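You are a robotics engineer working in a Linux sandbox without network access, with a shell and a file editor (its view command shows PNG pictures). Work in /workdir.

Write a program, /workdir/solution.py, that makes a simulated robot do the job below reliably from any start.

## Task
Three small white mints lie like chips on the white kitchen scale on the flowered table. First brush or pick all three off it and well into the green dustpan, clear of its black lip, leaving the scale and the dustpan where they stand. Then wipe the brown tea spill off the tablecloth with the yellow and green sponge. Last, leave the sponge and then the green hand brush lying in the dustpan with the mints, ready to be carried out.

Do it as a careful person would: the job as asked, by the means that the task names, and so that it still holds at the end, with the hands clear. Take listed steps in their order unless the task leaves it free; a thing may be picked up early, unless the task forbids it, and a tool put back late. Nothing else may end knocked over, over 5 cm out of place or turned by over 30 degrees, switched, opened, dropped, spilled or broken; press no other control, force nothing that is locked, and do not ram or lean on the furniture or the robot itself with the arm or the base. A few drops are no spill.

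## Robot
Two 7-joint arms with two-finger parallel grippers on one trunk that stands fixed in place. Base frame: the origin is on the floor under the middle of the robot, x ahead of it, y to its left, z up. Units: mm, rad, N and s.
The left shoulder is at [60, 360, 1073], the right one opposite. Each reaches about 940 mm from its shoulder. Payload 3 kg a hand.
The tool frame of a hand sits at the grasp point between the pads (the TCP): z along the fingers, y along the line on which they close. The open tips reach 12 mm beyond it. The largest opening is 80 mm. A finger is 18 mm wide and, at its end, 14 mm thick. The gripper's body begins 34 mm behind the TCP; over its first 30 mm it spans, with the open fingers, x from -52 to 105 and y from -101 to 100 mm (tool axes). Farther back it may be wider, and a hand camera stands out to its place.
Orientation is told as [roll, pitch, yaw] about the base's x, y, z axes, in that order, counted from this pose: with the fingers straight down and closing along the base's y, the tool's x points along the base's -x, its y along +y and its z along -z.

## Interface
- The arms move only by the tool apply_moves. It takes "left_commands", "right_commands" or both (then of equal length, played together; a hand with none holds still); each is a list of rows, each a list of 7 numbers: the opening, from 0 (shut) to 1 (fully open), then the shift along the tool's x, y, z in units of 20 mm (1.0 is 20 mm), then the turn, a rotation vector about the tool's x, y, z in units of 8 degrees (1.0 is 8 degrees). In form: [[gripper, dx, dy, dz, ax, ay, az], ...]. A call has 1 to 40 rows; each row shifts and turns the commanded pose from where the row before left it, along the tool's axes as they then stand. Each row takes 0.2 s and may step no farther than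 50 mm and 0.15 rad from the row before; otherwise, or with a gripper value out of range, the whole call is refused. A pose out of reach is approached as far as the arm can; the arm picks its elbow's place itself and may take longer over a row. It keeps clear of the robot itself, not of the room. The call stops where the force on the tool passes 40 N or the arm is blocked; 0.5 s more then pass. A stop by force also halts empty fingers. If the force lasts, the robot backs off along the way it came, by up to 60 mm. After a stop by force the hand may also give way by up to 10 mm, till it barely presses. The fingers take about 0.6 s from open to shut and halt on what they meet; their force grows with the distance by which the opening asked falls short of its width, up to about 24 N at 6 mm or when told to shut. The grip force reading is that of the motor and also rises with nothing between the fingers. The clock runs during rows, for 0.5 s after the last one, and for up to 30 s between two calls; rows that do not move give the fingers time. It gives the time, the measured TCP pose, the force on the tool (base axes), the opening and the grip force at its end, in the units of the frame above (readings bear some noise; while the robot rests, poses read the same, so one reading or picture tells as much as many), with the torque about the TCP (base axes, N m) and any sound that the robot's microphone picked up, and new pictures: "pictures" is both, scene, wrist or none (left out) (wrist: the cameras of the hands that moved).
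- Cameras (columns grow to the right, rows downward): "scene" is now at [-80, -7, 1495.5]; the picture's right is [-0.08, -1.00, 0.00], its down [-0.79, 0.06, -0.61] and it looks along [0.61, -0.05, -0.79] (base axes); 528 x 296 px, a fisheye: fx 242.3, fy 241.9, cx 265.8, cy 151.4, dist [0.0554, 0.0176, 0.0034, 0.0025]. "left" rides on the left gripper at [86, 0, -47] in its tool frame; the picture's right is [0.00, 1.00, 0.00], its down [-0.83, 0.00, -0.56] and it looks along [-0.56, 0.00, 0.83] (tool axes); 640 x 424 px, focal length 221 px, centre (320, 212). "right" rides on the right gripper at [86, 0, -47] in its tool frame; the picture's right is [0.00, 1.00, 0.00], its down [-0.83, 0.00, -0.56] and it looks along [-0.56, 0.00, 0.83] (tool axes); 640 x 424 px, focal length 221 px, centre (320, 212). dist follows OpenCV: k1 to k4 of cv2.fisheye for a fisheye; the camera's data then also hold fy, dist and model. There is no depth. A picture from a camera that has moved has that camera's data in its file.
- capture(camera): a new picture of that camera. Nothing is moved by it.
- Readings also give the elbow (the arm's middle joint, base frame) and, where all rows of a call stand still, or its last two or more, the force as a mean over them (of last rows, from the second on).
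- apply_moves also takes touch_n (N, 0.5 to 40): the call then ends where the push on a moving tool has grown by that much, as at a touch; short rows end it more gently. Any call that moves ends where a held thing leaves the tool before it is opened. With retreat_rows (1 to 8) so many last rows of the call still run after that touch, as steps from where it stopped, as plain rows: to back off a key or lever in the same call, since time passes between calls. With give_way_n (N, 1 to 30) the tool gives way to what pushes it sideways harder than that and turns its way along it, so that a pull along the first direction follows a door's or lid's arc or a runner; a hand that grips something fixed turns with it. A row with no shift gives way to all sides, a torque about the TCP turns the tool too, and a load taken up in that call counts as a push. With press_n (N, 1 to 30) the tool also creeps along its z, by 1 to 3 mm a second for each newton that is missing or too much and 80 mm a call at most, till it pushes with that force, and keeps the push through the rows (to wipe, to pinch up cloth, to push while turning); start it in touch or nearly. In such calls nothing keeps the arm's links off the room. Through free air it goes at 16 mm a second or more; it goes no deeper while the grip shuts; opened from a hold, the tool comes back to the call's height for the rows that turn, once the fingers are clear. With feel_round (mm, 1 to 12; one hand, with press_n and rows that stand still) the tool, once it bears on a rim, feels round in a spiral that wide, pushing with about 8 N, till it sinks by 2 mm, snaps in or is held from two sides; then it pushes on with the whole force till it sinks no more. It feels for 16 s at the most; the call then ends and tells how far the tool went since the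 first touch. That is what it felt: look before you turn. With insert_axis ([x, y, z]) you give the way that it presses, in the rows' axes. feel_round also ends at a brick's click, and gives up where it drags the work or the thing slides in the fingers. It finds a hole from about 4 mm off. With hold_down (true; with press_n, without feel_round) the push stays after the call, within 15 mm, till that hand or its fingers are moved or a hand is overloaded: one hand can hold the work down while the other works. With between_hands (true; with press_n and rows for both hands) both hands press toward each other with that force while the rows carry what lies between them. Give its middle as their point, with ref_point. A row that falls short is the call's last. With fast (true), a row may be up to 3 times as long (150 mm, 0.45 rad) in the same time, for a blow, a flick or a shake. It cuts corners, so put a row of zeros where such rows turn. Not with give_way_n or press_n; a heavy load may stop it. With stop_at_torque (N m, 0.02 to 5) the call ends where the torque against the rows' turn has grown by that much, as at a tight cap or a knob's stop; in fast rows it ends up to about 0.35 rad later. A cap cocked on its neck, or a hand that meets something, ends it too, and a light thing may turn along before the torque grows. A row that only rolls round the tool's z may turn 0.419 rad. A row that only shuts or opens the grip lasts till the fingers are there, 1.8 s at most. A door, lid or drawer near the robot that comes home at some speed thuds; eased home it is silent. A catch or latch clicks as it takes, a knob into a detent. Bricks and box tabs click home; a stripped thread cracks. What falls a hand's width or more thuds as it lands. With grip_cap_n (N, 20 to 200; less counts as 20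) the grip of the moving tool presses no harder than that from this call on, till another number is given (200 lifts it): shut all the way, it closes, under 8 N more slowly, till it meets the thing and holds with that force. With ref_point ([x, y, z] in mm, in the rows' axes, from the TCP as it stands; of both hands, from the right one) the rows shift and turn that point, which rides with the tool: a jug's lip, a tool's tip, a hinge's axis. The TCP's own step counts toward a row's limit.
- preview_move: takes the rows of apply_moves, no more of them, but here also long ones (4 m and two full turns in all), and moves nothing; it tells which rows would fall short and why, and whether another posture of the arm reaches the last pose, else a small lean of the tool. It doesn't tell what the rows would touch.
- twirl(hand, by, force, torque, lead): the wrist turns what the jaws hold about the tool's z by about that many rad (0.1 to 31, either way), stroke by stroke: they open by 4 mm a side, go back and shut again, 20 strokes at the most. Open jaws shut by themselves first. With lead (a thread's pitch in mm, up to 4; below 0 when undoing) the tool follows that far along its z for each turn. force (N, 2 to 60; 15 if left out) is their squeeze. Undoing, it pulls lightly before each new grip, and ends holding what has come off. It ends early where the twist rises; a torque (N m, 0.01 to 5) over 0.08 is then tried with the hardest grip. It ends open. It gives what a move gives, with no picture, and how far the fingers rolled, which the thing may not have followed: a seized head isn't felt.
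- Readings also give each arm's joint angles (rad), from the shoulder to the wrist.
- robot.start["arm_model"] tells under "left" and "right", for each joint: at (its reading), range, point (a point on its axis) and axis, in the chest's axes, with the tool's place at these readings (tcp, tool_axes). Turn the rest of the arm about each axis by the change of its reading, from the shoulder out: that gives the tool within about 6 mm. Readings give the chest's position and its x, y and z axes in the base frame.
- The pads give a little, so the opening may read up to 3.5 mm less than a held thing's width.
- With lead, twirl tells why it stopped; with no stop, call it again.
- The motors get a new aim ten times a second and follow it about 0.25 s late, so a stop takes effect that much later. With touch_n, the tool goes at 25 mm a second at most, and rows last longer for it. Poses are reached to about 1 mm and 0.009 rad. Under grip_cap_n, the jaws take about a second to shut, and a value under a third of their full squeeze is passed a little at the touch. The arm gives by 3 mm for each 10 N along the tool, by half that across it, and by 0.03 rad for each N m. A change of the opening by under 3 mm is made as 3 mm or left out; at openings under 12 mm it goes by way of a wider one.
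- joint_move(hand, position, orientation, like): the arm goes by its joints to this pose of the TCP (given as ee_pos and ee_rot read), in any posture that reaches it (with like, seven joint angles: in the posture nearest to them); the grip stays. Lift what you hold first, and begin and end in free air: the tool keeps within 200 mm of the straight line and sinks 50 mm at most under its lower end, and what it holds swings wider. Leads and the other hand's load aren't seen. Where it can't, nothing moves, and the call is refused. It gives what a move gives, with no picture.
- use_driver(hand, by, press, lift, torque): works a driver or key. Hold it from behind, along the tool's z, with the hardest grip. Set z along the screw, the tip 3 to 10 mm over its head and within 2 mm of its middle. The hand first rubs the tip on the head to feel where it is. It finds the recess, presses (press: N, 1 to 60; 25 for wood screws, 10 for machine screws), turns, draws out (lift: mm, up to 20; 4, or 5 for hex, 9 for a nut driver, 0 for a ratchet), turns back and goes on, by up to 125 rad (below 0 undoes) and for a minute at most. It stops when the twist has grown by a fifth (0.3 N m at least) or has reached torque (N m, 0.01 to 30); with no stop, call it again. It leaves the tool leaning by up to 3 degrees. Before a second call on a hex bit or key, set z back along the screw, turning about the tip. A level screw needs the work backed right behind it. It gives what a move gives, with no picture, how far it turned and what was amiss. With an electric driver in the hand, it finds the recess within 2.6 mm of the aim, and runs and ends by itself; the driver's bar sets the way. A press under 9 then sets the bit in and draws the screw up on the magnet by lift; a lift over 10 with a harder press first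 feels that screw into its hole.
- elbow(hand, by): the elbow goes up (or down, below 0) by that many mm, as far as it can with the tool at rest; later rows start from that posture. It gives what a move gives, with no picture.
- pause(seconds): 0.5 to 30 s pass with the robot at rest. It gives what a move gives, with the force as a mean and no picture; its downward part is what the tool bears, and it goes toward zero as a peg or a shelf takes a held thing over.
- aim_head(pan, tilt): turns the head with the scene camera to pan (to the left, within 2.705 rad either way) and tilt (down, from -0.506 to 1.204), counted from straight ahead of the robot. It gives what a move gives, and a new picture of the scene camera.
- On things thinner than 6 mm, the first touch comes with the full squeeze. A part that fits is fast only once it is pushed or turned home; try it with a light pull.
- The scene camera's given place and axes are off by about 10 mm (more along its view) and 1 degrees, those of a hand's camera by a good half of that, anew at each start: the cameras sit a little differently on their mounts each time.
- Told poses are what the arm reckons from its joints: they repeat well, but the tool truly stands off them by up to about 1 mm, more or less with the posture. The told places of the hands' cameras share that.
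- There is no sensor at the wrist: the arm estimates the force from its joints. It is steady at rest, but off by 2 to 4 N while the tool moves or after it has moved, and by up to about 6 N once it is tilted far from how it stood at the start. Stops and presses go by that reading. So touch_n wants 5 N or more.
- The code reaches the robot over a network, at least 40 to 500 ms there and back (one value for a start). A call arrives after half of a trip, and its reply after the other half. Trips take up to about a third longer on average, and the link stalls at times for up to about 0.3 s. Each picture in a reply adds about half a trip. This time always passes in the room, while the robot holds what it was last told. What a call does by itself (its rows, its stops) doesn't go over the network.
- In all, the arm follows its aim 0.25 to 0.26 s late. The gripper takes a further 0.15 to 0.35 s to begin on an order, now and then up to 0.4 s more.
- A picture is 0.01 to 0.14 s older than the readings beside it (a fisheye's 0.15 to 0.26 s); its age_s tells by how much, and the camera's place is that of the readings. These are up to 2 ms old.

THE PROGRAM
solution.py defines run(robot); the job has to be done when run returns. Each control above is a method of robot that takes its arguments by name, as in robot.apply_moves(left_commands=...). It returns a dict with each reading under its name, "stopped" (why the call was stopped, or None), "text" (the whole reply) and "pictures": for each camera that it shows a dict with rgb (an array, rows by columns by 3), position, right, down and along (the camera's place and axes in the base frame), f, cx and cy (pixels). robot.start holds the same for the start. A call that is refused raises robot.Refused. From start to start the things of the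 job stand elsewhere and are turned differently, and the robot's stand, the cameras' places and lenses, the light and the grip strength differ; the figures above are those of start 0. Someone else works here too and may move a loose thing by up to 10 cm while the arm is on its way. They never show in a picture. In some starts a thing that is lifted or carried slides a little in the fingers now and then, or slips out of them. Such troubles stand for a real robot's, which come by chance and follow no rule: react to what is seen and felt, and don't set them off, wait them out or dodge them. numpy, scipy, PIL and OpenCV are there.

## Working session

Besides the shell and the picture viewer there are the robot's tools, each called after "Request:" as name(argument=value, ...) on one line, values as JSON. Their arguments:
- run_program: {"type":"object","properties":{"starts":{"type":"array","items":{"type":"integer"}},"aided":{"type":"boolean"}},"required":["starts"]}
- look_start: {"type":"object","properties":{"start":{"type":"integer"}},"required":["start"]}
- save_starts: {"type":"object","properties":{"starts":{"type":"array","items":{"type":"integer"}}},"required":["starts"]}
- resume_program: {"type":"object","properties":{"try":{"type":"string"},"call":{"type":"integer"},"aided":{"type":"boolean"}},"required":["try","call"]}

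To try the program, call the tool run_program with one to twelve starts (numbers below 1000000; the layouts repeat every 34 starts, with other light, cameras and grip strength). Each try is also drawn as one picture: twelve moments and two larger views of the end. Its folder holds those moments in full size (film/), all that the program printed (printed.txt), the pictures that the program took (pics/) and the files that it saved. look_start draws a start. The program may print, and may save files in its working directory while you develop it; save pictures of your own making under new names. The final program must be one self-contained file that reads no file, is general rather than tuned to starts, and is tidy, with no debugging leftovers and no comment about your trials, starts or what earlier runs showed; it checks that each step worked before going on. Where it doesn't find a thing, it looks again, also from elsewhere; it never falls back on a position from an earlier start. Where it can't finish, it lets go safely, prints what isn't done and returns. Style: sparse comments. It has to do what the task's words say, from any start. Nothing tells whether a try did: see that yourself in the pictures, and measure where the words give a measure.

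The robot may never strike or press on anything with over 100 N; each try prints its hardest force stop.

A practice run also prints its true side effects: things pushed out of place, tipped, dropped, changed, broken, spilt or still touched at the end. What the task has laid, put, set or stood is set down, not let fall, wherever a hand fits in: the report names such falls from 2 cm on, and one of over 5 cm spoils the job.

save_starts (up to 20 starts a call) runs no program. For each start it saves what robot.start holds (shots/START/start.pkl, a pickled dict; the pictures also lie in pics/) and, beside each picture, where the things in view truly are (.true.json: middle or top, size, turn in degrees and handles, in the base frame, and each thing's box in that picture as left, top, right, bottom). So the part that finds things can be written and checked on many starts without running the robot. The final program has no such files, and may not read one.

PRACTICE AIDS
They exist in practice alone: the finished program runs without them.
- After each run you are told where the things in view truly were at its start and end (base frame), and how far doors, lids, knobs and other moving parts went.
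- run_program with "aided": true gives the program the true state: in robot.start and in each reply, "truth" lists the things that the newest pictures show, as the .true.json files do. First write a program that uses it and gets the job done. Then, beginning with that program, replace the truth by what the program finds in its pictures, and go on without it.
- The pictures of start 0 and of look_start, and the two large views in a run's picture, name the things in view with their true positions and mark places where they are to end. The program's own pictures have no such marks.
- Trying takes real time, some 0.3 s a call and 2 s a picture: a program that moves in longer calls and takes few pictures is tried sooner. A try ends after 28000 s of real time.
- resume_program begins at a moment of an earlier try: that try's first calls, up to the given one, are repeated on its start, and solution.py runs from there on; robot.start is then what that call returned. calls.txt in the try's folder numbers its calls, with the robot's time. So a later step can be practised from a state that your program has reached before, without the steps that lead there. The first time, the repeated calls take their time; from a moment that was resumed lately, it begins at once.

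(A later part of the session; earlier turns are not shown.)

```bash
cd /workdir; ls; wc -l src/*.py; cat build.sh; cat src/a_core.py
```

```text
build.sh
dev
pics
runs
shots
solution.py
src
start0
  199 src/a_core.py
  354 src/b_see.py
  474 src/c_job.py
 1027 total
#!/bin/bash
cd /workdir
{ cat src/a_core.py; cat src/b_see.py; echo; cat src/c_job.py; for f in "$@"; do cat $f; done; } > solution.py
python -c "import ast;ast.parse(open('/workdir/solution.py').read())" && wc -l solution.py
"""Put three mints in the dustpan, wipe up the tea, then leave the sponge and the brush in the pan.

Lengths are in mm and angles in degrees. Both hand cameras are first calibrated on the cloth's
pattern. The things are then found by fitting their shapes to colour maps, and every hand pose is
chosen by its clearance from those shapes.
"""
import functools
import itertools
from dataclasses import dataclass, replace

import cv2
import numpy as np
from scipy import ndimage
from scipy.optimize import least_squares, minimize
from scipy.spatial.transform import Rotation

OPEN = 80.0
TIP = 12.0
DOWN = np.diag([-1.0, 1.0, -1.0])
CAMERA = np.array([86.0, 0.0, -47.0])
UP = np.array([0.0, 0.0, 1.0])
MIDDLE = np.array([650.0, 0.0, 750.0])


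class GiveUp(Exception):
    """A step cannot be finished."""


class Setback(Exception):
    """An attempt went wrong; it is worth looking and trying again."""


def wrap(angle):
    return (angle + 180.0) % 360.0 - 180.0


def turn(yaw):
    c, s = np.cos(np.radians(yaw)), np.sin(np.radians(yaw))
    return np.array([[c, -s, 0.0], [s, c, 0.0], [0.0, 0.0, 1.0]])


def heading(v):
    return float(np.degrees(np.arctan2(v[1], v[0])))


def apart(a, b):
    return float(np.hypot(a[0] - b[0], a[1] - b[1]))


@functools.cache
def outline(x0, x1, y0, y1, z):
    """Points round a level rectangle."""
    xs, ys = (np.linspace(a, b, int(abs(b - a) / 5.0) + 2) for a, b in ((x0, x1), (y0, y1)))
    return np.array([(x, y, z) for x in xs for y in (y0, y1)] + [(x, y, z) for x in (x0, x1) for y in ys])


@functools.cache
def hand_points(gap):
    """The parts of the hand that lead the way down, in the tool's frame."""
    fingers = [outline(-9, 9, side * gap / 2, side * (gap / 2 + thick), z)
               for side in (-1, 1) for z, thick in ((TIP, 14), (-4, 18), (-20, 26))]
    return np.concatenate(fingers + [outline(-26, 26, -101, 101, -34), outline(-52, 105, -21, 21, -34)])


@dataclass(frozen=True)
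class Pose:
    """A hand pose. The yaw is not wrapped; a positive pitch raises the hand's camera."""
    at: np.ndarray
    yaw: float
    pitch: float = 0.0

    @property
    def axes(self):
        c, s = np.cos(np.radians(self.pitch)), np.sin(np.radians(self.pitch))
        return turn(self.yaw) @ DOWN @ np.array([[c, 0.0, s], [0.0, 1.0, 0.0], [-s, 0.0, c]])

    def world(self, points):
        return points @ self.axes.T + self.at

    def local(self, points):
        return (points - self.at) @ self.axes

    def level(self, z):
        return replace(self, at=np.array([self.at[0], self.at[1], z]))

    def raised(self, dz):
        return self.level(self.at[2] + dz)

    def toward(self, other, t):
        return Pose(self.at + t * (other.at - self.at), self.yaw + t * (other.yaw - self.yaw),
                    self.pitch + t * (other.pitch - self.pitch))


class Arm:
    def __init__(self, robot, name):
        self.robot, self.name, self.reading = robot, name, robot.start
        self.side = 1.0 if name == "left" else -1.0
        model = robot.start["arm_model"][name]
        joints, tcp = np.array(model["point"]), np.array(model["tcp"])
        tool_z = np.array(model["tool_axes"])[2]
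        self.shoulder = joints[0] + robot.start["chest position"]
        self.span = np.linalg.norm(joints[3] - joints[0]) + np.linalg.norm(joints[4] - joints[3])
        self.length = float((tcp - joints[5]) @ tool_z)
        self.crank = float(np.linalg.norm(tcp - joints[5] - self.length * tool_z))
        self.roll_range = np.degrees(model["range"][6])
        self.opening = OPEN
        self.mount = np.zeros(6)
        self.load = None

    def read(self, key):
        return self.reading[f"{self.name}_{key}"]

    @property
    def gap(self):
        return self.read("finger_gap")

    @property
    def axes(self):
        return Rotation.from_euler("xyz", self.read("ee_rot")).as_matrix() @ DOWN

    @property
    def pose(self):
        at, axes = np.array(self.read("ee_pos")), self.axes
        by_joint = self.bearing(at) + self.side * np.degrees(self.read("joint angles")[6])
        yaw = by_joint + wrap(heading(axes[:, 1]) - 90.0 - by_joint)
        return Pose(at, yaw, float(np.degrees(np.arcsin(axes[2, 0]))))

    @property
    def still(self):
        return [self.opening / OPEN] + [0.0] * 6

    def bearing(self, point):
        return heading(point - self.shoulder)

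    def slack(self, pose):
        """What is left of the arm's reach (mm) or of its wrist's roll (degrees), whichever is less."""
        axes = pose.axes
        to_flange = pose.at - self.length * axes[:, 2] - self.shoulder
        x, y, z = to_flange @ axes
        reach = self.span - np.hypot(np.hypot(x, y) - self.crank, z)
        rough = self.side * (pose.yaw - heading(to_flange))
        roll = rough + wrap(self.side * heading((-x, -y)) - rough)
        return min(reach, roll - self.roll_range[0], self.roll_range[1] - roll)

    def rows(self, path, step):
        rows, last, axes = [], self.pose, self.axes
        at = last.at
        for goal in path:
            swing = np.hypot(goal.yaw - last.yaw, goal.pitch - last.pitch)
            count = int(max(np.linalg.norm(goal.at - last.at) / step, swing / 7.0)) + 1
            for k in range(1, count + 1):
                pose = last.toward(goal, k / count)
                spin = Rotation.from_matrix(axes.T @ pose.axes).as_rotvec(degrees=True)
                shift = (pose.at - at) @ axes
                rows.append([float(v) for v in (self.opening / OPEN, *shift / 20.0, *spin / 8.0)])
                at, axes = pose.at, pose.axes
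            rows.append(self.still)
            last = goal
        return rows + [self.still]

    def send(self, rows, **options):
        for first in range(0, len(rows), 40):
            commands = {f"{self.name}_commands": rows[first:first + 40]}
            self.reading = self.robot.apply_moves(**commands, **options)
            if self.reading["stopped"]:
                break
        return self.reading["stopped"]

    def move(self, *path, step=40.0, **options):
        """Follow the path; returns why the arm stopped, or None."""
        return self.send(self.rows(path, step), **options)

    def arrived(self, goal, within=5.0):
        pose = self.pose
        return np.linalg.norm(pose.at - goal.at) < within and abs(pose.yaw - goal.yaw) < within

    def grip(self, opening, force=20.0):
        self.opening = opening
        self.send([self.still], grip_cap_n=force)

    def holding(self):
        soft = self.load.thing.shape.name == "sponge"
        return self.read("grip_force") > 2.0 if soft else self.gap > 2.5

    def look(self):
        return View(self, self.robot.capture(camera=self.name)["pictures"][self.name])

    def viewpoint(self, target, yaw, pitch, height):
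        """A reachable pose at this height, turned much as asked, that shows the target clear of the fingers."""
        asked = Pose(np.zeros(3), yaw, pitch)
        farthest = Pose(np.zeros(3), self.bearing(target), -15.0)
        for t in np.linspace(0.0, 1.0, 11):
            pose = asked.toward(farthest, t).level(height)
            camera = pose.world(CAMERA)
            ahead = np.tan(np.radians((8.0 if self.load else 22.0) - pose.pitch)) * (camera[2] - target[2])
            pose = replace(pose, at=target - camera - turn(pose.yaw) @ (ahead, 0.0, 0.0)).level(height)
            if self.slack(pose) > 15.0:
                break
        return pose
```

```bash
cd /workdir; cat src/b_see.py
```

```text
def ramp(value, low, high):
    return np.clip((value - low) / (high - low), 0.0, 1.0)


def grid(centre, half, step, z):
    """Points of a level plane; rows run along x and columns along y."""
    hx, hy = np.broadcast_to(half, 2)
    xs = centre[0] + step * np.arange(-int(hx / step), int(hx / step) + 1)
    ys = centre[1] + step * np.arange(-int(hy / step), int(hy / step) + 1)
    return np.stack(np.broadcast_arrays(xs[:, None], ys[None, :], float(z)), -1)


class View:
    """A hand camera's picture as colour maps that can be read at points in space."""

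    def __init__(self, arm, picture):
        self.arm, self.hand = arm, arm.pose
        self.focal, self.centre = picture["f"], np.array([picture["cx"], picture["cy"]])
        self.told_at = np.array(picture["position"])
        self.told_axes = np.stack([picture["right"], picture["down"], picture["along"]], 1)
        r, g, b = np.log(cv2.GaussianBlur(picture["rgb"].astype(np.float32), (0, 0), 0.7) + 4.0).transpose(2, 0, 1)
        self.open = np.zeros(g.shape, np.float32)
        self.open[2:int(self.centre[1] + 0.27 * self.focal), 2:-2] = 1.0
        if arm.load:
            outline = self.pixels(arm.load.placed(arm.pose).corners(12.0)).clip(-2000, 2000).astype(np.int32)
            cv2.fillConvexPoly(self.open, cv2.convexHull(outline), 0.0)
        red, blue = r - g, b - g
        pink = ramp(red, 0.22, 0.32) * ramp(blue, -0.08, 0.02)
        cloth = (pink * self.open > 0.5) & (red > 0.5)
        light = g - np.median(g[cloth] if cloth.sum() > 500 else g)
        brown = 0.15 * red - blue
        brown -= np.median(brown[cloth] if cloth.sum() > 500 else brown)
        grey = ramp(np.abs(red), 0.22, 0.1) * ramp(np.abs(blue), 0.25, 0.15)
        self.maps = {
            "light": light, "red": red, "blue": blue, "pink": pink, "brown": brown, "grey": grey,
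            "green": ramp(red, 0.02, -0.14) * ramp(blue, -0.04, -0.14),
            "yellow": ramp(red, 0.0, 0.1) * ramp(red, 0.55, 0.45) * ramp(blue, -0.5, -0.7),
            "white": grey * ramp(light, 0.35, 0.7),
            "pure": ramp(np.abs(red), 0.12, 0.06) * ramp(blue, -0.2, -0.12) * ramp(light, 0.25, 0.4),
            "straw": ramp(red, -0.06, 0.0) * ramp(blue, -0.1, -0.18) * ramp(blue, -0.6, -0.5),
            "black": grey * ramp(light, 0.5, 0.2),
            "solid": 1.0 - ramp(red, 0.0, 0.08) * ramp(blue, -0.16, -0.08) * ramp(light, -0.9, -0.6),
        }

    def frame(self, mount=None):
        mount = self.arm.mount if mount is None else mount
        axes = self.told_axes @ Rotation.from_rotvec(mount[3:] / 300.0).as_matrix()
        return self.told_at + self.told_axes @ mount[:3], axes

    def pixels(self, points):
        at, axes = self.frame()
        local = (points - at) @ axes
        return self.centre + self.focal * local[..., :2] / np.maximum(local[..., 2:], 1e-3)

    def ground(self, pixels, z, mount=None):
        at, axes = self.frame(mount)
        rays = np.c_[(pixels - self.centre) / self.focal, np.ones(len(pixels))] @ axes.T
        return at + rays * (z - at[2]) / rays[:, 2:]

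    def read(self, name, points):
        """The map at a 2-D array of points, NaN where they are out of sight."""
        pixels = np.clip(self.pixels(points), -9.0, 9999.0).astype(np.float32)
        seen = cv2.remap(self.open, pixels, None, cv2.INTER_NEAREST) > 0.5
        return np.where(seen, cv2.remap(self.maps[name], pixels, None, cv2.INTER_LINEAR), np.nan)


def match_cloth(views, z, search):
    """Pixel pairs at which two views show the same patch of the cloth's pattern."""
    plane, half = grid((650.0, 0.0), (330.0, 600.0), 1.5, z), 12
    window, margin = (2 * half + 1,) * 2, half + search
    images, usable = [], []
    for view in views:
        light = view.read("light", plane)
        images.append(np.exp(np.nan_to_num(light)))
        pink = cv2.blur(np.nan_to_num(view.read("pink", plane)), window)
        usable.append((cv2.blur(np.float32(np.isnan(light)), window) < 1e-3) & (pink > 0.25) & (pink < 0.85))
    pairs = []
    for a, b in itertools.combinations(range(len(views)), 2):
        both = (usable[a] & usable[b])[margin:-margin:16, margin:-margin:16]
        found = []
        for i, j in np.argwhere(both) * 16 + margin:
            fit = cv2.matchTemplate(images[b][i - margin:i + margin + 1, j - margin:j + margin + 1],
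                                    images[a][i - half:i + half + 1, j - half:j + half + 1], cv2.TM_CCOEFF_NORMED)
            u, v = np.unravel_index(fit.argmax(), fit.shape)
            if fit[u, v] > 0.88 and 0 < min(u, v) and max(u, v) < 2 * search:
                shift = np.r_[summit(fit, u, v) - search, 0.0]
                found.append((plane[i, j], plane[i, j] + 1.5 * shift))
        if found:
            first, second = np.swapaxes(found, 0, 1)
            pairs.append((views[a], views[a].pixels(first), views[b], views[b].pixels(second)))
    return pairs


def summit(image, i, j):
    """The place of a peak between the pixels."""
    lines = image[i - 1:i + 2, j], image[i, j - 1:j + 2]
    return np.array([i, j]) + [(a - c) / min(2.0 * (a - 2.0 * b + c), -1e-9) for a, b, c in lines]


def calibrate(arms, views, z):
    """Correct the cameras' mounts so that all views agree on the cloth; returns the table's height."""
    def misfit(x, pairs):
        mounts = dict(zip(arms, x[1:].reshape(-1, 6)))
        gaps = [(a.ground(p, x[0], mounts[a.arm]) - b.ground(q, x[0], mounts[b.arm]))[:, :2].ravel()
                for a, p, b, q in pairs]
        return np.concatenate(gaps + [0.02 * x[1:]])

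    for search in (14, 4):
        pairs = match_cloth(views, z, search)
        if sum(len(pair[1]) for pair in pairs) < 60:
            return None
        guess = np.concatenate([[z]] + [arm.mount for arm in arms])
        x = least_squares(misfit, guess, args=(pairs,), loss="cauchy").x
        z = float(x[0])
        for arm, mount in zip(arms, x[1:].reshape(-1, 6)):
            arm.mount = mount
    return z


def hull(views, name, plane, pick=np.fmin):
    """A colour map on a plane as all views show it (or, with np.fmax, as any does)."""
    return pick.reduce([view.read(name, plane) for view in views])


def layer(name, z, *areas, pick=np.fmin):
    """Probes on one level. An area is (weight, x0, x1, y0, y1) and covers those before it."""
    points = grid((1.0, 1.0), 240.0, 2.0, 0.0).reshape(-1, 3)[:, :2]
    weights = np.zeros(len(points))
    for weight, x0, x1, y0, y1 in areas:
        weights[np.all((points > (x0, y0)) & (points < (x1, y1)), 1)] = weight
    return name, z, pick, points[weights != 0], weights[weights != 0]


@dataclass(frozen=True, eq=False)
class Shape:
    """How a thing looks (layers) and the room it takes (boxes: x0, x1, y0, y1, bottom, top at x0, top at x1)."""
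    name: str
    layers: tuple
    boxes: tuple
    period: int = 360
    loose: float = OPEN


MINT = Shape("mint", (), ((-7, 7, -7, 7, 0, 6, 6),), loose=26.0)
SCALE = Shape("scale", (
    layer("white", 18, (-2, -120, 120, -94, 94), (1, -110, 110, -84, 84), (-3, 78, 94, 48, 62)),
), ((-110, 110, -85, 85, 0, 18, 18), (74, 98, 43, 67, 18, 22, 22)))
PAN = Shape("dustpan", (
    layer("black", 2, (-1, 156, 224, -130, 130), (1, 168, 214, -120, 120)),
    layer("green", 3, (0.2, 10, 166, -114, 114), (-0.3, 170, 214, -120, 120)),
    layer("green", 47, (-1, -14, 50, -134, 134), (1, -2, 50, -122, 122), (0, -14, 0, -16, 16)),
    layer("green", 57, (-1, -136, -14, -20, 20), (1, -126, -14, -10, 10)),
), ((0, 213, -122, 122, 0, 3, 3), (-3, 13, -123, 123, 0, 47, 47), (-130, 6, -12, 12, 35, 65, 53),
    (0, 50, 119, 123, 0, 47, 47), (50, 200, 119, 123, 0, 47, 3),
    (0, 50, -123, -119, 0, 47, 47), (50, 200, -123, -119, 0, 47, 3)))
SPONGE = Shape("sponge", (
    layer("green", 31, (-1, -56, 56, -42, 42), (1, -44, 44, -30, 30)),
), ((-45, 45, -30, 30, 0, 32, 32),), period=180, loose=74.0)
BRUSH = Shape("brush", (
    layer("green", 54, (-1, -20, 152, -28, 28), (1, -20, 142, -18, 18)),
    layer("green", 68, (-0.8, -152, -24, -20, 20), (1.5, -140, -24, -10, 10)),
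    layer("solid", 20, (0.5, -6, 130, -14, 14), (-0.3, -140, -30, -14, 14)),
), ((-20, 142, -19, 19, 0, 63, 61), (-142, -20, -11, 11, 53, 78, 70)), loose=54.0)

# Green on green, the sponge and the brush are known by what slanted views show of their sides.
SPONGE_SIDES = replace(SPONGE, layers=(
    layer("yellow", 13, (-0.3, -70, 70, -55, 55), (0, -55, 55, -40, 40), (1, -48, 48, -33, 33), (0, -42, 42, -27, 27),
          pick=np.fmax),))
BRISTLES = replace(BRUSH, layers=(
    layer("straw", 15, (-0.3, -40, 162, -50, 50), (0, -24, 146, -34, 34), (1, -4, 126, -14, 14), pick=np.fmax),
    layer("green", 68, (0.3, -140, -24, -10, 10))))


@dataclass(frozen=True, eq=False)
class Thing:
    shape: Shape
    at: np.ndarray
    yaw: float
    score: float = 1.0

    def world(self, points):
        return np.asarray(points, float) @ turn(self.yaw).T + self.at

    def local(self, points):
        return (points - self.at) @ turn(self.yaw)

    def corners(self, margin):
        return self.world([corner for x0, x1, y0, y1, bottom, *tops in self.shape.boxes for corner in itertools.product(
            (x0 - margin, x1 + margin), (y0 - margin, y1 + margin), (bottom, max(tops)))])

    def underside(self):
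        return self.world(np.concatenate([outline(x0, x1, y0 * part, y1 * part, z)
                                          for x0, x1, y0, y1, z, *_ in self.shape.boxes for part in (0.3, 1.0)]))

    def top(self, points, margin=0.0):
        """The thing's height at these points when it is widened by the margin."""
        x, y, _ = self.local(points).T
        top = np.full(len(points), -np.inf)
        for x0, x1, y0, y1, _, z0, z1 in self.shape.boxes:
            inside = (x > x0 - margin) & (x < x1 + margin) & (y > y0 - margin) & (y < y1 + margin)
            top = np.where(inside, np.maximum(top, np.interp(x, (x0, x1), (z0, z1))), top)
        return top + self.at[2]

    def distance(self, points, floor):
        """The points' distance from those parts of the thing that rise above the floor."""
        x, y, z = self.local(points).T
        distance = np.full(len(points), np.inf)
        for x0, x1, y0, y1, _, z0, z1 in self.shape.boxes:
            if self.at[2] + max(z0, z1) > floor:
                aside = np.hypot(x - x.clip(x0, x1), y - y.clip(y0, y1))
                above = z - np.interp(x, (x0, x1), (z0, z1))
                distance = np.minimum(distance, np.hypot(aside, above.clip(0.0)))
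        return distance


@dataclass(frozen=True)
class Load:
    """A thing as it was grasped, with the hand's pose at that time."""
    thing: Thing
    grasp: Pose

    def placed(self, pose):
        spin = pose.yaw - self.grasp.yaw
        return replace(self.thing, at=pose.at + turn(spin) @ (self.thing.at - self.grasp.at), yaw=self.thing.yaw + spin)

    def poses(self, at, yaw):
        """The hand poses, whole turns apart, that put the thing there."""
        spins = wrap(yaw - self.thing.yaw) + np.array([-360.0, 0.0, 360.0])
        at = at + turn(spins[0]) @ (self.grasp.at - self.thing.at)
        return [Pose(at, self.grasp.yaw + spin, self.grasp.pitch) for spin in spins]


def fit(shape, views, centre, half):
    """The best place for the shape within `half` of the centre; its score is 1 for a perfect match."""
    def evidence(middle, reach, step):
        planes = [grid(middle, reach, step, centre[2] + z) for _, z, *_ in shape.layers]
        images = [np.nan_to_num(2.0 * hull(views, name, plane, pick) - 1.0)
                  for (name, _, pick, *_), plane in zip(shape.layers, planes)]
        return planes[0], images

    size = max(np.linalg.norm(points, axis=1).max() for *_, points, _ in shape.layers)
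    rim = int(size / 4.0) + 1
    plane, images = evidence(centre, np.add(half, 4.0 * rim), 4.0)
    best = (-np.inf,)
    for yaw in range(0, shape.period, 4):
        total = 0.0
        for image, (*_, points, weights) in zip(images, shape.layers):
            kernel = np.zeros((2 * rim + 1,) * 2, np.float32)
            np.add.at(kernel, tuple(np.rint(points @ turn(yaw)[:2, :2].T / 4.0).astype(int).T + rim), weights)
            total = total + cv2.matchTemplate(image, kernel, cv2.TM_CCORR)
        i, j = np.unravel_index(total.argmax(), total.shape)
        best = max(best, (total[i, j], *plane[i + rim, j + rim, :2], yaw))

    plane, sharp = evidence(best[1:3], size + 15.0, 1.0)
    soft = [cv2.GaussianBlur(image, (0, 0), 2.0) for image in sharp]

    def score(change, images):
        x, y, yaw = change + best[1:]
        return sum(weights @ ndimage.map_coordinates(
            image, (points @ turn(yaw)[:2, :2].T + (x, y) - plane[0, 0, :2]).T, order=1)
            for image, (*_, points, weights) in zip(images, shape.layers))

    change = minimize(lambda c: -score(c, soft), np.zeros(3), method="Nelder-Mead",
                      options={"initial_simplex": 3.0 * np.eye(4)[:, :3] - 0.75, "xatol": 0.1, "fatol": 1.0}).x
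    x, y, yaw = change + best[1:]
    whole = sum(np.abs(weights).sum() for *_, weights in shape.layers)
    return Thing(shape, np.array([x, y, centre[2]]), wrap(yaw), score(change, sharp) / whole)


def rim_contrast(view, plane):
    """How much brighter a mint-sized disc is than its rim, in 12 directions from the least to the most."""
    light = view.read("light", plane)
    contrast = []
    for angle in range(0, 360, 30):
        way = turn(angle)[1::-1, 0]
        inner, outer = (cv2.warpAffine(light, np.c_[np.eye(2), radius * way], light.shape[::-1], borderValue=np.nan)
                        for radius in (4.5, 8.0))
        contrast.append(np.clip(inner - outer, -0.08, 0.2))
    return np.sort(np.nan_to_num(contrast), axis=0)


def peaks(image, plane, least):
    """The plane's points at which the image peaks above `least`, the highest first, with their values."""
    places = np.argwhere(((image == ndimage.maximum_filter(image, 15)) & (image > least))[1:-1, 1:-1]) + 1
    found = [(plane[0, 0] + np.r_[summit(image, i, j), 0.0], float(image[i, j])) for i, j in places]
    return sorted(found, key=lambda peak: -peak[1])


def heights(things, plane, table, margin=0.0):
    """The height of the table and of what stands on it, at the plane's points."""
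    tops = [thing.top(plane.reshape(-1, 3), margin) for thing in things]
    return np.max([np.full(plane[..., 0].size, table), *tops], axis=0).reshape(plane.shape[:2])


def in_sight(view, things, plane):
    """Which of the plane's points no thing hides from the view."""
    ray = view.frame()[0] - plane
    ray /= ray[..., 2:]
    return np.all([heights(things, plane + z * ray, 0.0, 4.0) < plane[..., 2] + z for z in (6, 12, 25, 45, 60)], 0)


def find_mints(views, things, table, centre, half):
    """White discs that two views agree on, on the table and on the flat tops of things, the clearest first."""
    support = heights(things, grid(centre, half, 1.0, table), table)
    mints = []
    for level, colour, least in ((0, "pure", 0.125), (3, "grey", 0.11), (18, "grey", 0.07), (32, "pure", 0.125)):
        plane = grid(centre, half, 1.0, table + level + 6.0)
        here = np.abs(support - table - level) < 1.0
        if here.any():
            scores = [rim_contrast(view, plane)[:4].mean(0) * cv2.blur(np.nan_to_num(view.read(colour, plane)), (7, 7))
                      for view in views]
            agreed = np.sort(scores, axis=0)[-2] * here
            mints += [Thing(MINT, at - 6.0 * UP, 0.0, score) for at, score in peaks(agreed, plane, least)]
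    mints.sort(key=lambda mint: -mint.score)
    return [mint for k, mint in enumerate(mints) if all(apart(mint.at, other.at) > 11.0 for other in mints[:k])]


def mint_gone(mint, view, things):
    """Whether the view shows the mint's place without the mint."""
    plane = grid(mint.at, 10.0, 1.0, mint.at[2] + 6.0)
    return in_sight(view, things, plane)[5:-5, 5:-5].all() and rim_contrast(view, plane)[-4, 9:12, 9:12].max() < 0.08


def tea_map(views, things, plane):
    """How brown the bare cloth is, NaN where it is hidden or out of sight."""
    bare = heights(things, plane, 0.0, 6.0) < plane[..., 2]
    maps = [np.where(bare & in_sight(view, things, plane), view.read("brown", plane), np.nan) for view in views]
    return np.ma.median(np.ma.masked_invalid(maps), axis=0).filled(np.nan)


def find_spill(views, things, table):
    """The points of the largest patch of browned cloth that has clean cloth round it."""
    plane = grid(MIDDLE, (240.0, 420.0), 3.0, table)
    brown = tea_map(views, things, plane)
    pink = np.nan_to_num(hull(views, "pink", plane, np.fmax))
    red = np.nan_to_num(hull(views, "red", plane, np.fmax))
    labels, count = ndimage.label(ndimage.binary_opening(brown > 0.12, iterations=2))
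    best, spill = 120.0, None
    for patch in (labels == k for k in range(1, count + 1)):
        rim = ndimage.binary_dilation(patch, iterations=5) & ~ndimage.binary_dilation(patch, iterations=2)
        clean = np.mean(np.abs(brown[rim]) < 0.08) * ramp(pink[rim].mean(), 0.1, 0.4)
        weight = clean ** 2 * np.sum((np.abs(brown[patch] - 0.28) < 0.12) & (np.abs(red[patch] - 0.7) < 0.25))
        if weight > best:
            best, spill = weight, plane[patch]
    return spill


def still_there(thing, view):
    """Whether the view shows something other than cloth where the thing's top should be."""
    x0, x1, y0, y1, _, z, _ = thing.shape.boxes[0]
    top = grid(((x0 + x1) / 2, 0.0), (0.42 * (x1 - x0), 0.38 * (y1 - y0)), 2.0, 0.9 * z)
    solid = view.read("solid", thing.world(top))
    return np.sum(solid < 0.3) <= 0.06 * np.isfinite(solid).sum()
```

```bash
cd /workdir; head -c 29000 src/c_job.py
```

```text
# Directions (yaw from the arm's bearing, pitch) from which things are looked at, in turn.
SIGHTS = ((0, 28), (-80, 14), (100, 22), (40, 0), (160, 20), (-40, 24), (70, 8))
SLANTS = ((-80, -10), (0, -10), (80, -10), (160, -10))
# Ways to pinch a mint: the hand's pitch, and the mint's place along the fingertips' edge.
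STANCES = ((0, 0), (8, 0), (-8, 0), (0, 4), (0, -4), (16, -4), (26, -5))
SPONGE_PLACE = (121.0, -56.0, 76.0)
BRUSH_PLACE = (74.0, 32.0, -104.0)


def swept(poses, gap, load):
    """For each pose, the points of the hand and of its load that could meet something."""
    points = np.array([pose.world(hand_points(gap)) for pose in poses])
    return np.concatenate([points, [load.placed(pose).underside() for pose in poses]], 1) if load else points


def pinches(arm, places, stances):
    """(pose, cost) options that stand the fingertips on one of the (point, cost) places."""
    easy, options = arm.bearing(places[0][0]) - 45.0 * arm.side, []
    for swing, (pitch, along) in itertools.product(range(-160, 161, 8), stances):
        tips = Pose(np.zeros(3), easy + swing, pitch).world(np.array([(x, 0.0, TIP) for x in (along, -9.0, 9.0)]))
        offset, extra = np.r_[tips[0, :2], tips[:, 2].min()], 0.004 * abs(swing) + 0.3 * abs(pitch) + 0.8 * abs(along)
        options += [(Pose(at - offset, easy + swing, pitch), cost + extra) for at, cost in places]
    return options


def terraces(need):
    """Heights at or above those needed that rise and then fall in a few clear steps."""
    def falling(part):
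        ahead = np.maximum.accumulate(part[::-1])[::-1]
        return list(itertools.accumulate(ahead, lambda z, lower: lower if lower < z - 12.0 else z))

    peak = np.argmax(need)
    return np.array(falling(need[peak::-1])[:0:-1] + falling(need[peak:]))


class Job:
    def __init__(self, robot):
        self.robot = robot
        self.left, self.right = Arm(robot, "left"), Arm(robot, "right")
        self.arm = self.left
        self.table = MIDDLE[2]
        self.sights = itertools.cycle(SIGHTS)
        self.things = {}
        self.mints, self.misses, self.last_mint = [], [], None
        self.spill = self.tea = None

    # Moving

    def obstacles(self):
        return [*self.things.values(), *self.mints]

    def room(self, poses, gap, floor, load=None):
        """For each pose, the clearance of the hand and its load from all that rises above the floor."""
        points = swept(poses, gap, load)
        distances = [thing.distance(points.reshape(-1, 3), floor + 1.0) for thing in self.obstacles()]
        return np.min(distances, axis=0).reshape(len(poses), -1).min(1)

    def choose(self, arm, options, gap, floor, load=None, enough=12.0):
        """Of (pose, cost) options, the reachable pose with the most clearance for its cost."""
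        best, merit = None, -np.inf
        for pose, cost in sorted(options, key=lambda option: option[1]):
            if enough - cost <= merit:
                break
            if arm.slack(pose) > 6.0 and arm.slack(pose.raised(70.0)) > 6.0:
                room = min(self.room([pose], gap, floor, load)[0], enough)
                if room > 2.0 and room - cost > merit:
                    best, merit = pose, room - cost
        return best

    def go(self, goal, **options):
        """Move straight to the goal, minding the load; returns why the hand stopped short, or None."""
        arm = self.arm
        for _ in range(8):
            stopped = arm.move(goal, **options)
            shifted = "left the tool" in (stopped or "")
            if shifted:
                arm.send([arm.still] * 5)
            if arm.load and not arm.holding():
                raise Setback(f"the {arm.load.thing.shape.name} slipped out")
            if not shifted:
                break
        return stopped

    def route(self, goal):
        """The corners of a way to the goal over whatever stands between; a load is kept as low as that allows."""
        arm, start = self.arm, self.arm.pose
        count = int(apart(start.at, goal.at) / 10.0 + abs(goal.yaw - start.yaw) / 5.0) + 2
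        way = [start.toward(goal, t).level(0.0) for t in np.linspace(0.0, 1.0, count)]
        points = swept(way, arm.opening, arm.load)
        need = (heights(self.obstacles(), points, self.table + 16.0, 12.0) - points[..., 2]).max(1) + 6.0
        need = ndimage.maximum_filter1d(need, 3).clip(min(start.at[2], goal.at[2]))
        if not arm.load:
            z = max(need.max(), self.table + 110.0)
            return [pose.level(z) for pose in (start, goal) if pose.at[2] < z] + [goal]
        z = terraces(need)
        steps = [way[k + (z[k + 1] < z[k])].level(level) for k in np.flatnonzero(np.diff(z)) for level in z[k:k + 2]]
        return [start.level(z[0]), *steps, goal.level(z[-1]), goal]

    def travel(self, goal):
        arm = self.arm
        for corner in self.route(goal):
            if not arm.arrived(corner, 2.0) and self.go(corner, step=24.0 if arm.load else 40.0):
                raise Setback(f"the {arm.name} hand met something on its way")

    def lower(self, goal, early, force=6.0):
        """Go straight down to the goal or to a touch, which must not come more than `early` above it."""
        arm = self.arm
        near = goal.raised(early + 8.0)
        if arm.arrived(near, 3.0) or not self.go(near, step=4.0, touch_n=force + 2.0):
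            self.go(goal, step=1.5, touch_n=force)
        if arm.pose.at[2] > goal.at[2] + early or apart(arm.pose.at, goal.at) > 5.0:
            raise Setback(f"the {arm.name} hand did not get down")

    def rise(self, by):
        self.arm.move(self.arm.pose.raised(by), step=15.0)

    def park(self, arm):
        rest = Pose(np.array([350.0, arm.side * 500.0, 1080.0]), 0.0)
        if not arm.arrived(rest, 20.0):
            arm.move(arm.pose.level(max(arm.pose.at[2], self.table + 190.0)), rest)

    def use(self, arm):
        self.park(self.right if arm is self.left else self.left)
        self.arm = arm

    def release(self, z):
        """Open the hand, and take its load to be below it, at this height."""
        arm = self.arm
        thing, held = arm.load.placed(arm.pose), arm.holding()
        thing, arm.load = replace(thing, at=np.array([*thing.at[:2], z])), None
        arm.grip(thing.shape.loose)
        if thing.shape is not MINT:
            self.things[thing.shape.name] = thing
        elif held:
            self.mints.append(thing)
        else:
            self.last_mint = thing.at
        self.rise(60.0)

    def put_back(self):
        load = self.arm.load
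        self.travel(load.grasp.raised(40.0))
        self.go(load.grasp.raised(-3.0), step=2.0, touch_n=8.0)
        self.release(load.thing.at[2])

    # Looking

    def observe(self, target, count, height, sights=None):
        """Views of the target; unless they are given, their directions differ from call to call."""
        arm, views = self.arm, []
        sights = [(arm.bearing(target) - arm.side * yaw, pitch)
                  for yaw, pitch in itertools.islice(sights or self.sights, count)]
        sights.sort(reverse=bool(arm.pose.yaw > np.mean(sights, axis=0)[0]))
        for yaw, pitch in sights:
            self.travel(arm.viewpoint(target, yaw, pitch, self.table + height))
            views.append(arm.look())
        return views

    def sweep(self, height):
        views = []
        for arm, y in ((self.left, 130.0), (self.right, -190.0)):
            self.use(arm)
            views += self.observe(np.array([610.0, y, self.table]), 4, height)
        return views

    def survey(self):
        views = []
        for height in (260.0, 310.0, 220.0):
            views += self.sweep(height)
            table = calibrate((self.left, self.right), views, self.table)
            if table is None:
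                continue
            self.table = table
            if all([self.recognise(shape, views) for shape in (SCALE, PAN, SPONGE, BRUSH)]):
                self.spill = self.tea = find_spill(views, self.things.values(), table)
                if self.spill is not None:
                    return
        missing = {"scale", "dustpan", "sponge", "brush"} - set(self.things)
        raise GiveUp(f"cannot find the {', '.join(missing) or 'tea'}")

    def recognise(self, shape, views):
        found = fit(shape, views, np.array([*MIDDLE[:2], self.table]), (280.0, 460.0))
        if found.score > 0.62:
            self.things[shape.name] = found
        return found.score > 0.62

    def locate(self, shape, sides):
        """Find a thing afresh: where it was last seen, else anywhere on the table."""
        last, arm = self.things[shape.name].at, self.arm
        if not (self.recognise(shape, self.observe(last, 3, 220.0))
                or self.recognise(sides, self.observe(last, 4, 190.0, SLANTS))
                or self.recognise(shape, self.sweep(280.0))):
            raise Setback(f"cannot see the {shape.name}")
        self.use(arm)
        return self.things[shape.name]

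    def look_for_mints(self, centre, half=135.0):
        seen = find_mints(self.observe(centre, 3, 170.0), self.things.values(), self.table, centre, half)
        seen = [mint for mint in seen if sum(apart(mint.at, miss) < 5.0 for miss in self.misses) < 3]
        elsewhere = [mint for mint in self.mints if np.abs(mint.at - centre)[:2].max() > half - 5.0]
        self.mints = (elsewhere + [mint for mint in seen if all(apart(mint.at, m.at) > 11.0 for m in elsewhere)])[:3]

    # The mints

    def in_pan(self, x, y, yaw=0.0):
        """A place and yaw on the pan's floor: x from its back wall, y from its middle toward the robot's side."""
        pan = self.things["dustpan"]
        side = np.sign(pan.local(np.zeros(3))[1])
        return pan.world((x, side * y, 3.0)), pan.yaw + side * yaw

    def spare(self, at):
        """The point's distance from where the sponge and the brush's head will lie."""
        head = replace(BRUSH, boxes=BRUSH.boxes[:1])
        return min(Thing(shape, *self.in_pan(*place)).distance(at[None], 0.0)[0]
                   for shape, place in ((SPONGE, SPONGE_PLACE), (head, BRUSH_PLACE)))

    def binned(self, mint):
        x, y, z = self.things["dustpan"].local(mint.at)
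        return 0.0 < x < 125.0 and abs(y) < 120.0 and z < 10.0 and self.spare(mint.at) > 6.0

    def mint_place(self, arm):
        """A pose that sets a mint into the pan's near back corner."""
        places = []
        for x, y in itertools.product(range(26, 101, 6), range(44, 105, 6)):
            at = self.in_pan(x, y)[0]
            spare = self.spare(at)
            if spare > 12.0 and all(apart(at, mint.at) > 19.0 for mint in self.mints):
                places.append((at + 3.5 * UP, 0.03 * x + 0.3 * max(32.0 - spare, 0.0)))
        return self.choose(arm, pinches(arm, places, STANCES[:3]), 26.0, self.table + 3.0, enough=6.0) if places else None

    def pick_mint(self, mint):
        self.mints.remove(mint)
        self.last_mint = mint.at
        for arm, opening in itertools.product((self.right, self.left), (36.0, 26.0)):
            grasp = self.choose(arm, pinches(arm, [(mint.at + 3.3 * UP, 0.0)], STANCES), opening, mint.at[2])
            if grasp and self.mint_place(arm):
                break
        else:
            raise GiveUp("a mint lies where the hands cannot get at it")
        self.use(arm)
        arm.opening = opening
        self.misses.append(mint.at)
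        self.travel(grasp.raised(38.0))
        if mint_gone(mint, arm.look(), self.things.values()):
            raise Setback("the mint is no longer there")
        self.lower(grasp.raised(-4.0), 4.5)
        arm.grip(0.0)
        if not 2.5 < arm.gap < 14.0:
            arm.grip(opening)
            raise Setback("the fingers missed the mint")
        self.misses.pop()
        arm.load = Load(mint, arm.pose)

    def put_mint(self):
        goal = self.mint_place(self.arm)
        self.travel(goal.raised(14.0))
        self.lower(goal, 6.0)
        self.release(self.table + 3.0)

    def search_mints(self):
        """Look in the likely places, then all over the work area, until three mints are known."""
        scale, pan = self.things["scale"].at, self.in_pan(100.0, 0.0)[0]
        last = scale if self.last_mint is None else self.last_mint
        likely = [last, scale, pan] if apart(last, scale) > 60.0 else [scale, pan]
        area = [(scale + pan) / 2 + (x, y, 0.0) for x in (-60.0, 130.0) for y in (-300.0, -100.0, 100.0, 300.0)]
        for centre in likely + sorted(area, key=lambda centre: apart(centre, last)):
            if len(self.mints) == 3:
                return
            self.use(self.left if centre[1] > 60.0 else self.right)
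            self.look_for_mints(centre)
        if len(self.mints) < 3:
            raise Setback("cannot find all three mints")

    def clear_mints(self):
        for _ in range(8):
            self.search_mints()
            strays = [mint for mint in self.mints if not self.binned(mint)]
            if strays:
                self.pick_mint(min(strays, key=lambda mint: apart(mint.at, self.things["dustpan"].at)))
                self.put_mint()
            else:
                self.use(self.left)
                self.look_for_mints(self.in_pan(80.0, 0.0)[0])
                if sum(map(self.binned, self.mints)) == 3:
                    return
        raise Setback("not all mints are seen in the dustpan")

    # The sponge and the brush

    def grasp(self, thing, options, opening, closed):
        arm = self.arm
        options = [(pose, cost + abs(pose.yaw + 30.0) / 100.0) for pose, cost in options]
        pose = self.choose(arm, options, opening, thing.at[2])
        if pose is None:
            raise GiveUp(f"the {thing.shape.name} lies where the hand cannot get at it")
        arm.opening = opening
        self.travel(pose.raised(60.0))
        if not still_there(thing, arm.look()):
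            raise Setback(f"the {thing.shape.name} has moved")
        self.lower(pose, 4.0)
        arm.grip(closed, 40.0)
        # The pads draw the thing into line with the hand.
        pose = arm.pose
        yaw = thing.yaw + wrap(2.0 * (pose.yaw - thing.yaw)) / 2.0
        at = pose.level(thing.at[2]).at - turn(yaw) @ (thing.local(pose.at)[0], 0.0, 0.0)
        arm.load = Load(replace(self.things.pop(thing.shape.name), at=at, yaw=yaw), pose)
        if not arm.holding():
            raise Setback(f"the fingers missed the {thing.shape.name}")

    def take_sponge(self):
        if not self.arm.load:
            self.use(self.left)
            sponge = self.locate(SPONGE, SPONGE_SIDES)
            options = [(Pose(sponge.world((x, 0.0, z)), sponge.yaw + spin + twist), 0.2 * (abs(x) + abs(twist)) + 1.5 * (z - 26))
                       for x in range(-18, 19, 6) for z in (26, 30, 34)
                       for spin in range(-360, 361, 180) for twist in range(-15, 16, 5)]
            self.grasp(sponge, options, OPEN, 40.0)

    def strokes_along(self, tea, yaw, broadside):
        """Parallel strokes, clear of all things, that rub the most of the tea; and the share that they miss."""
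        arm, frame = self.arm, Thing(SPONGE, tea.mean(0), yaw)
        length, width = (30.0, 45.0) if broadside else (45.0, 30.0)
        u, v, _ = frame.local(tea).T
        along, strokes = np.arange(u.min() - 24.0, u.max() + 25.0, 8.0), []
        for lane in np.arange(v.min() - 8.0, v.max() + 9.0, 6.0):
            places = frame.world([(x, lane, -3.0) for x in along])
            poses = [max(arm.load.poses(at, yaw + 90.0 * broadside), key=arm.slack) for at in places]
            free = np.array([arm.slack(pose) > 8.0 for pose in poses])
            if free.any():
                free &= self.room(poses, arm.opening, self.table, arm.load) > 6.0
            for (run,) in ndimage.find_objects(ndimage.label(free)[0]):
                first, last = along[run][[0, -1]]
                rubbed = ramp(np.minimum(last, u + length) - np.maximum(first, u - length), 2.0, 25.0)
                strokes.append((poses[run][0], poses[run][-1], rubbed * ramp(width - np.abs(v - lane), 1.0, 7.0)))
        chosen, wet = [], np.ones(len(tea))
        while strokes and len(chosen) < 3:
            start, end, rubbed = strokes.pop(np.argmax([np.minimum(wet, stroke[2]).sum() for stroke in strokes]))
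            if np.minimum(wet, rubbed).mean() < 0.002:
                break
            chosen.append((start, end))
            wet = (wet - rubbed).clip(0.0)
        return chosen, wet.mean()

    def plan_strokes(self, tea):
        plans = [self.strokes_along(tea, yaw, broadside) for yaw in range(0, 360, 15) for broadside in (False, True)]
        costs = [missed + sum(0.005 + abs(start.yaw - self.arm.pose.yaw) / 2e4 for start, _ in strokes)
                 for strokes, missed in plans]
        return plans[np.argmin(costs)][0]

    def tea_left(self):
        """The points of the spill and its surroundings that are still brown."""
        middle = self.spill.mean(0)
        plane = grid(middle, np.abs(self.spill - middle)[:, :2].max(0) + 25.0, 2.0, self.table)
        wetted = tuple(np.rint((self.spill - plane[0, 0])[:, :2].T / 2.0).astype(int))
        views = []
        for _ in range(5):
            views += self.observe(middle, 1, 125.0)
            brown = tea_map(views, self.things.values(), plane)
            if len(views) > 1 and np.isnan(brown[wetted]).mean() < 0.01:
                return plane[ndimage.binary_opening(brown > 0.1, np.ones((2, 2)))]
        raise Setback("cannot see the whole of the spill")

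    def wipe(self):
        self.take_sponge()
        for _ in range(5):
            strokes = self.plan_strokes(self.tea)
            if not strokes:
                raise GiveUp("the sponge cannot get at the tea")
            for start, end in strokes:
                self.travel(start.raised(24.0))
                self.lower(start.raised(-5.0), 14.0)
                z = self.arm.pose.at[2] - 3.0
                start, end = start.level(z), end.level(z)
                if any(self.go(pose, step=10.0) for pose in (start, end, start, end, start)):
                    raise Setback("a stroke was stopped")
            self.tea = self.tea_left()
            if len(self.tea) < 5:
                return
        raise GiveUp("some tea does not come off")

    def set_down(self, place):
        """Set the load down in the pan, as near to its place as there is room."""
        arm, load = self.arm, self.arm.load
        options = [(pose, 0.25 * np.hypot(x, y) + 0.15 * abs(spin))
                   for x in range(-24, 25, 4) for y in range(-12, 25, 4) for spin in range(-16, 17, 4)
                   for yaw in range(0, 360, load.thing.shape.period)
                   for pose in load.poses(*self.in_pan(*np.add(place, (x, y, yaw + spin))))]
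        goal = self.choose(arm, options, load.thing.shape.loose, self.table + 3.0, load, 9.0)
        if goal is None:
            raise GiveUp(f"there is no room for the {load.thing.shape.name} in the dustpan")
        self.travel(goal.raised(16.0))
        self.lower(goal.raised(-8.0), 16.0, 8.0)
        self.release(self.table + 3.0)

    def over_pan(self, thing, margin=0.0):
        """Whether the middle of the thing's base is well within the pan's walls and lip, or nearly so."""
        x, y, _ = self.things["dustpan"].local(thing.world((np.mean(thing.shape.boxes[0][:2]), 0.0, 0.0)))
        return 25.0 - margin < x < 145.0 + margin and abs(y) < 90.0 + margin

    def seen_in_pan(self, sides):
        middle = self.in_pan(100.0, 0.0)[0]
        found = fit(sides, self.observe(middle, 4, 180.0, SLANTS), middle, 140.0)
        if found.score > 0.5:
            self.things[sides.name] = found
        return found.score > 0.5 and self.over_pan(found)

    def stow_sponge(self):
        self.take_sponge()
        self.set_down(SPONGE_PLACE)
        if not self.seen_in_pan(SPONGE_SIDES):
            raise Setback("the sponge is not seen in the dustpan")

    def take_brush(self):
        self.use(self.left)
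        brush = self.locate(BRUSH, BRUSH)
        options = [(Pose(brush.world((x, 0.0, 53.0)), brush.yaw + spin, pitch), 0.1 * abs(x - 35) + 0.2 * abs(pitch))
                   for x in range(5, 81, 10) for pitch in (0, -6, 6, -12, 12, 20) for spin in range(-360, 361, 180)]
        self.grasp(brush, options, 62.0, 0.0)

    def stow_brush(self):
        if self.over_pan(self.things["brush"], 40.0) and self.seen_in_pan(BRISTLES):
            return
        self.take_brush()
        self.set_down(BRUSH_PLACE)
        if not self.seen_in_pan(BRISTLES):
            raise Setback("the brush is not seen in the dustpan")

    # The whole job

    def recover(self):
        """Get the hand empty and clear, ready to look again."""
        arm = self.arm
        if arm.load and arm.holding():
            try:
                return self.put_back()
            except Setback:
                if arm.holding():
                    self.arm.move(arm.pose.level(self.table + TIP), step=2.0, touch_n=6.0)
        if arm.load:
            self.release(self.table)
        else:
            self.rise(40.0)

    def attempt(self, step, tries):
        for _ in range(tries):
            try:
                return step()
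            except Setback as setback:
                print(f"Setback: {setback}")
                self.recover()
        raise GiveUp("there were too many setbacks")

    def withdraw(self):
        if self.arm.load:
            self.recover()
        self.park(self.left)
        self.park(self.right)


def run(robot):
    job = Job(robot)
    steps = [("finding the things", job.survey, 2),
             ("putting the mints in the dustpan", job.clear_mints, 12),
             ("wiping up the tea", job.wipe, 6),
             ("leaving the sponge in the dustpan", job.stow_sponge, 6),
             ("leaving the brush in the dustpan", job.stow_brush, 6)]
    try:
        while steps:
            job.attempt(*steps[0][1:])
            print(f"Done: {steps.pop(0)[0]}")
    except (GiveUp, robot.Refused) as reason:
        print(f"Stopped, as {reason}. Not done: {'; '.join(name for name, *_ in steps)}.")
    job.withdraw()
```

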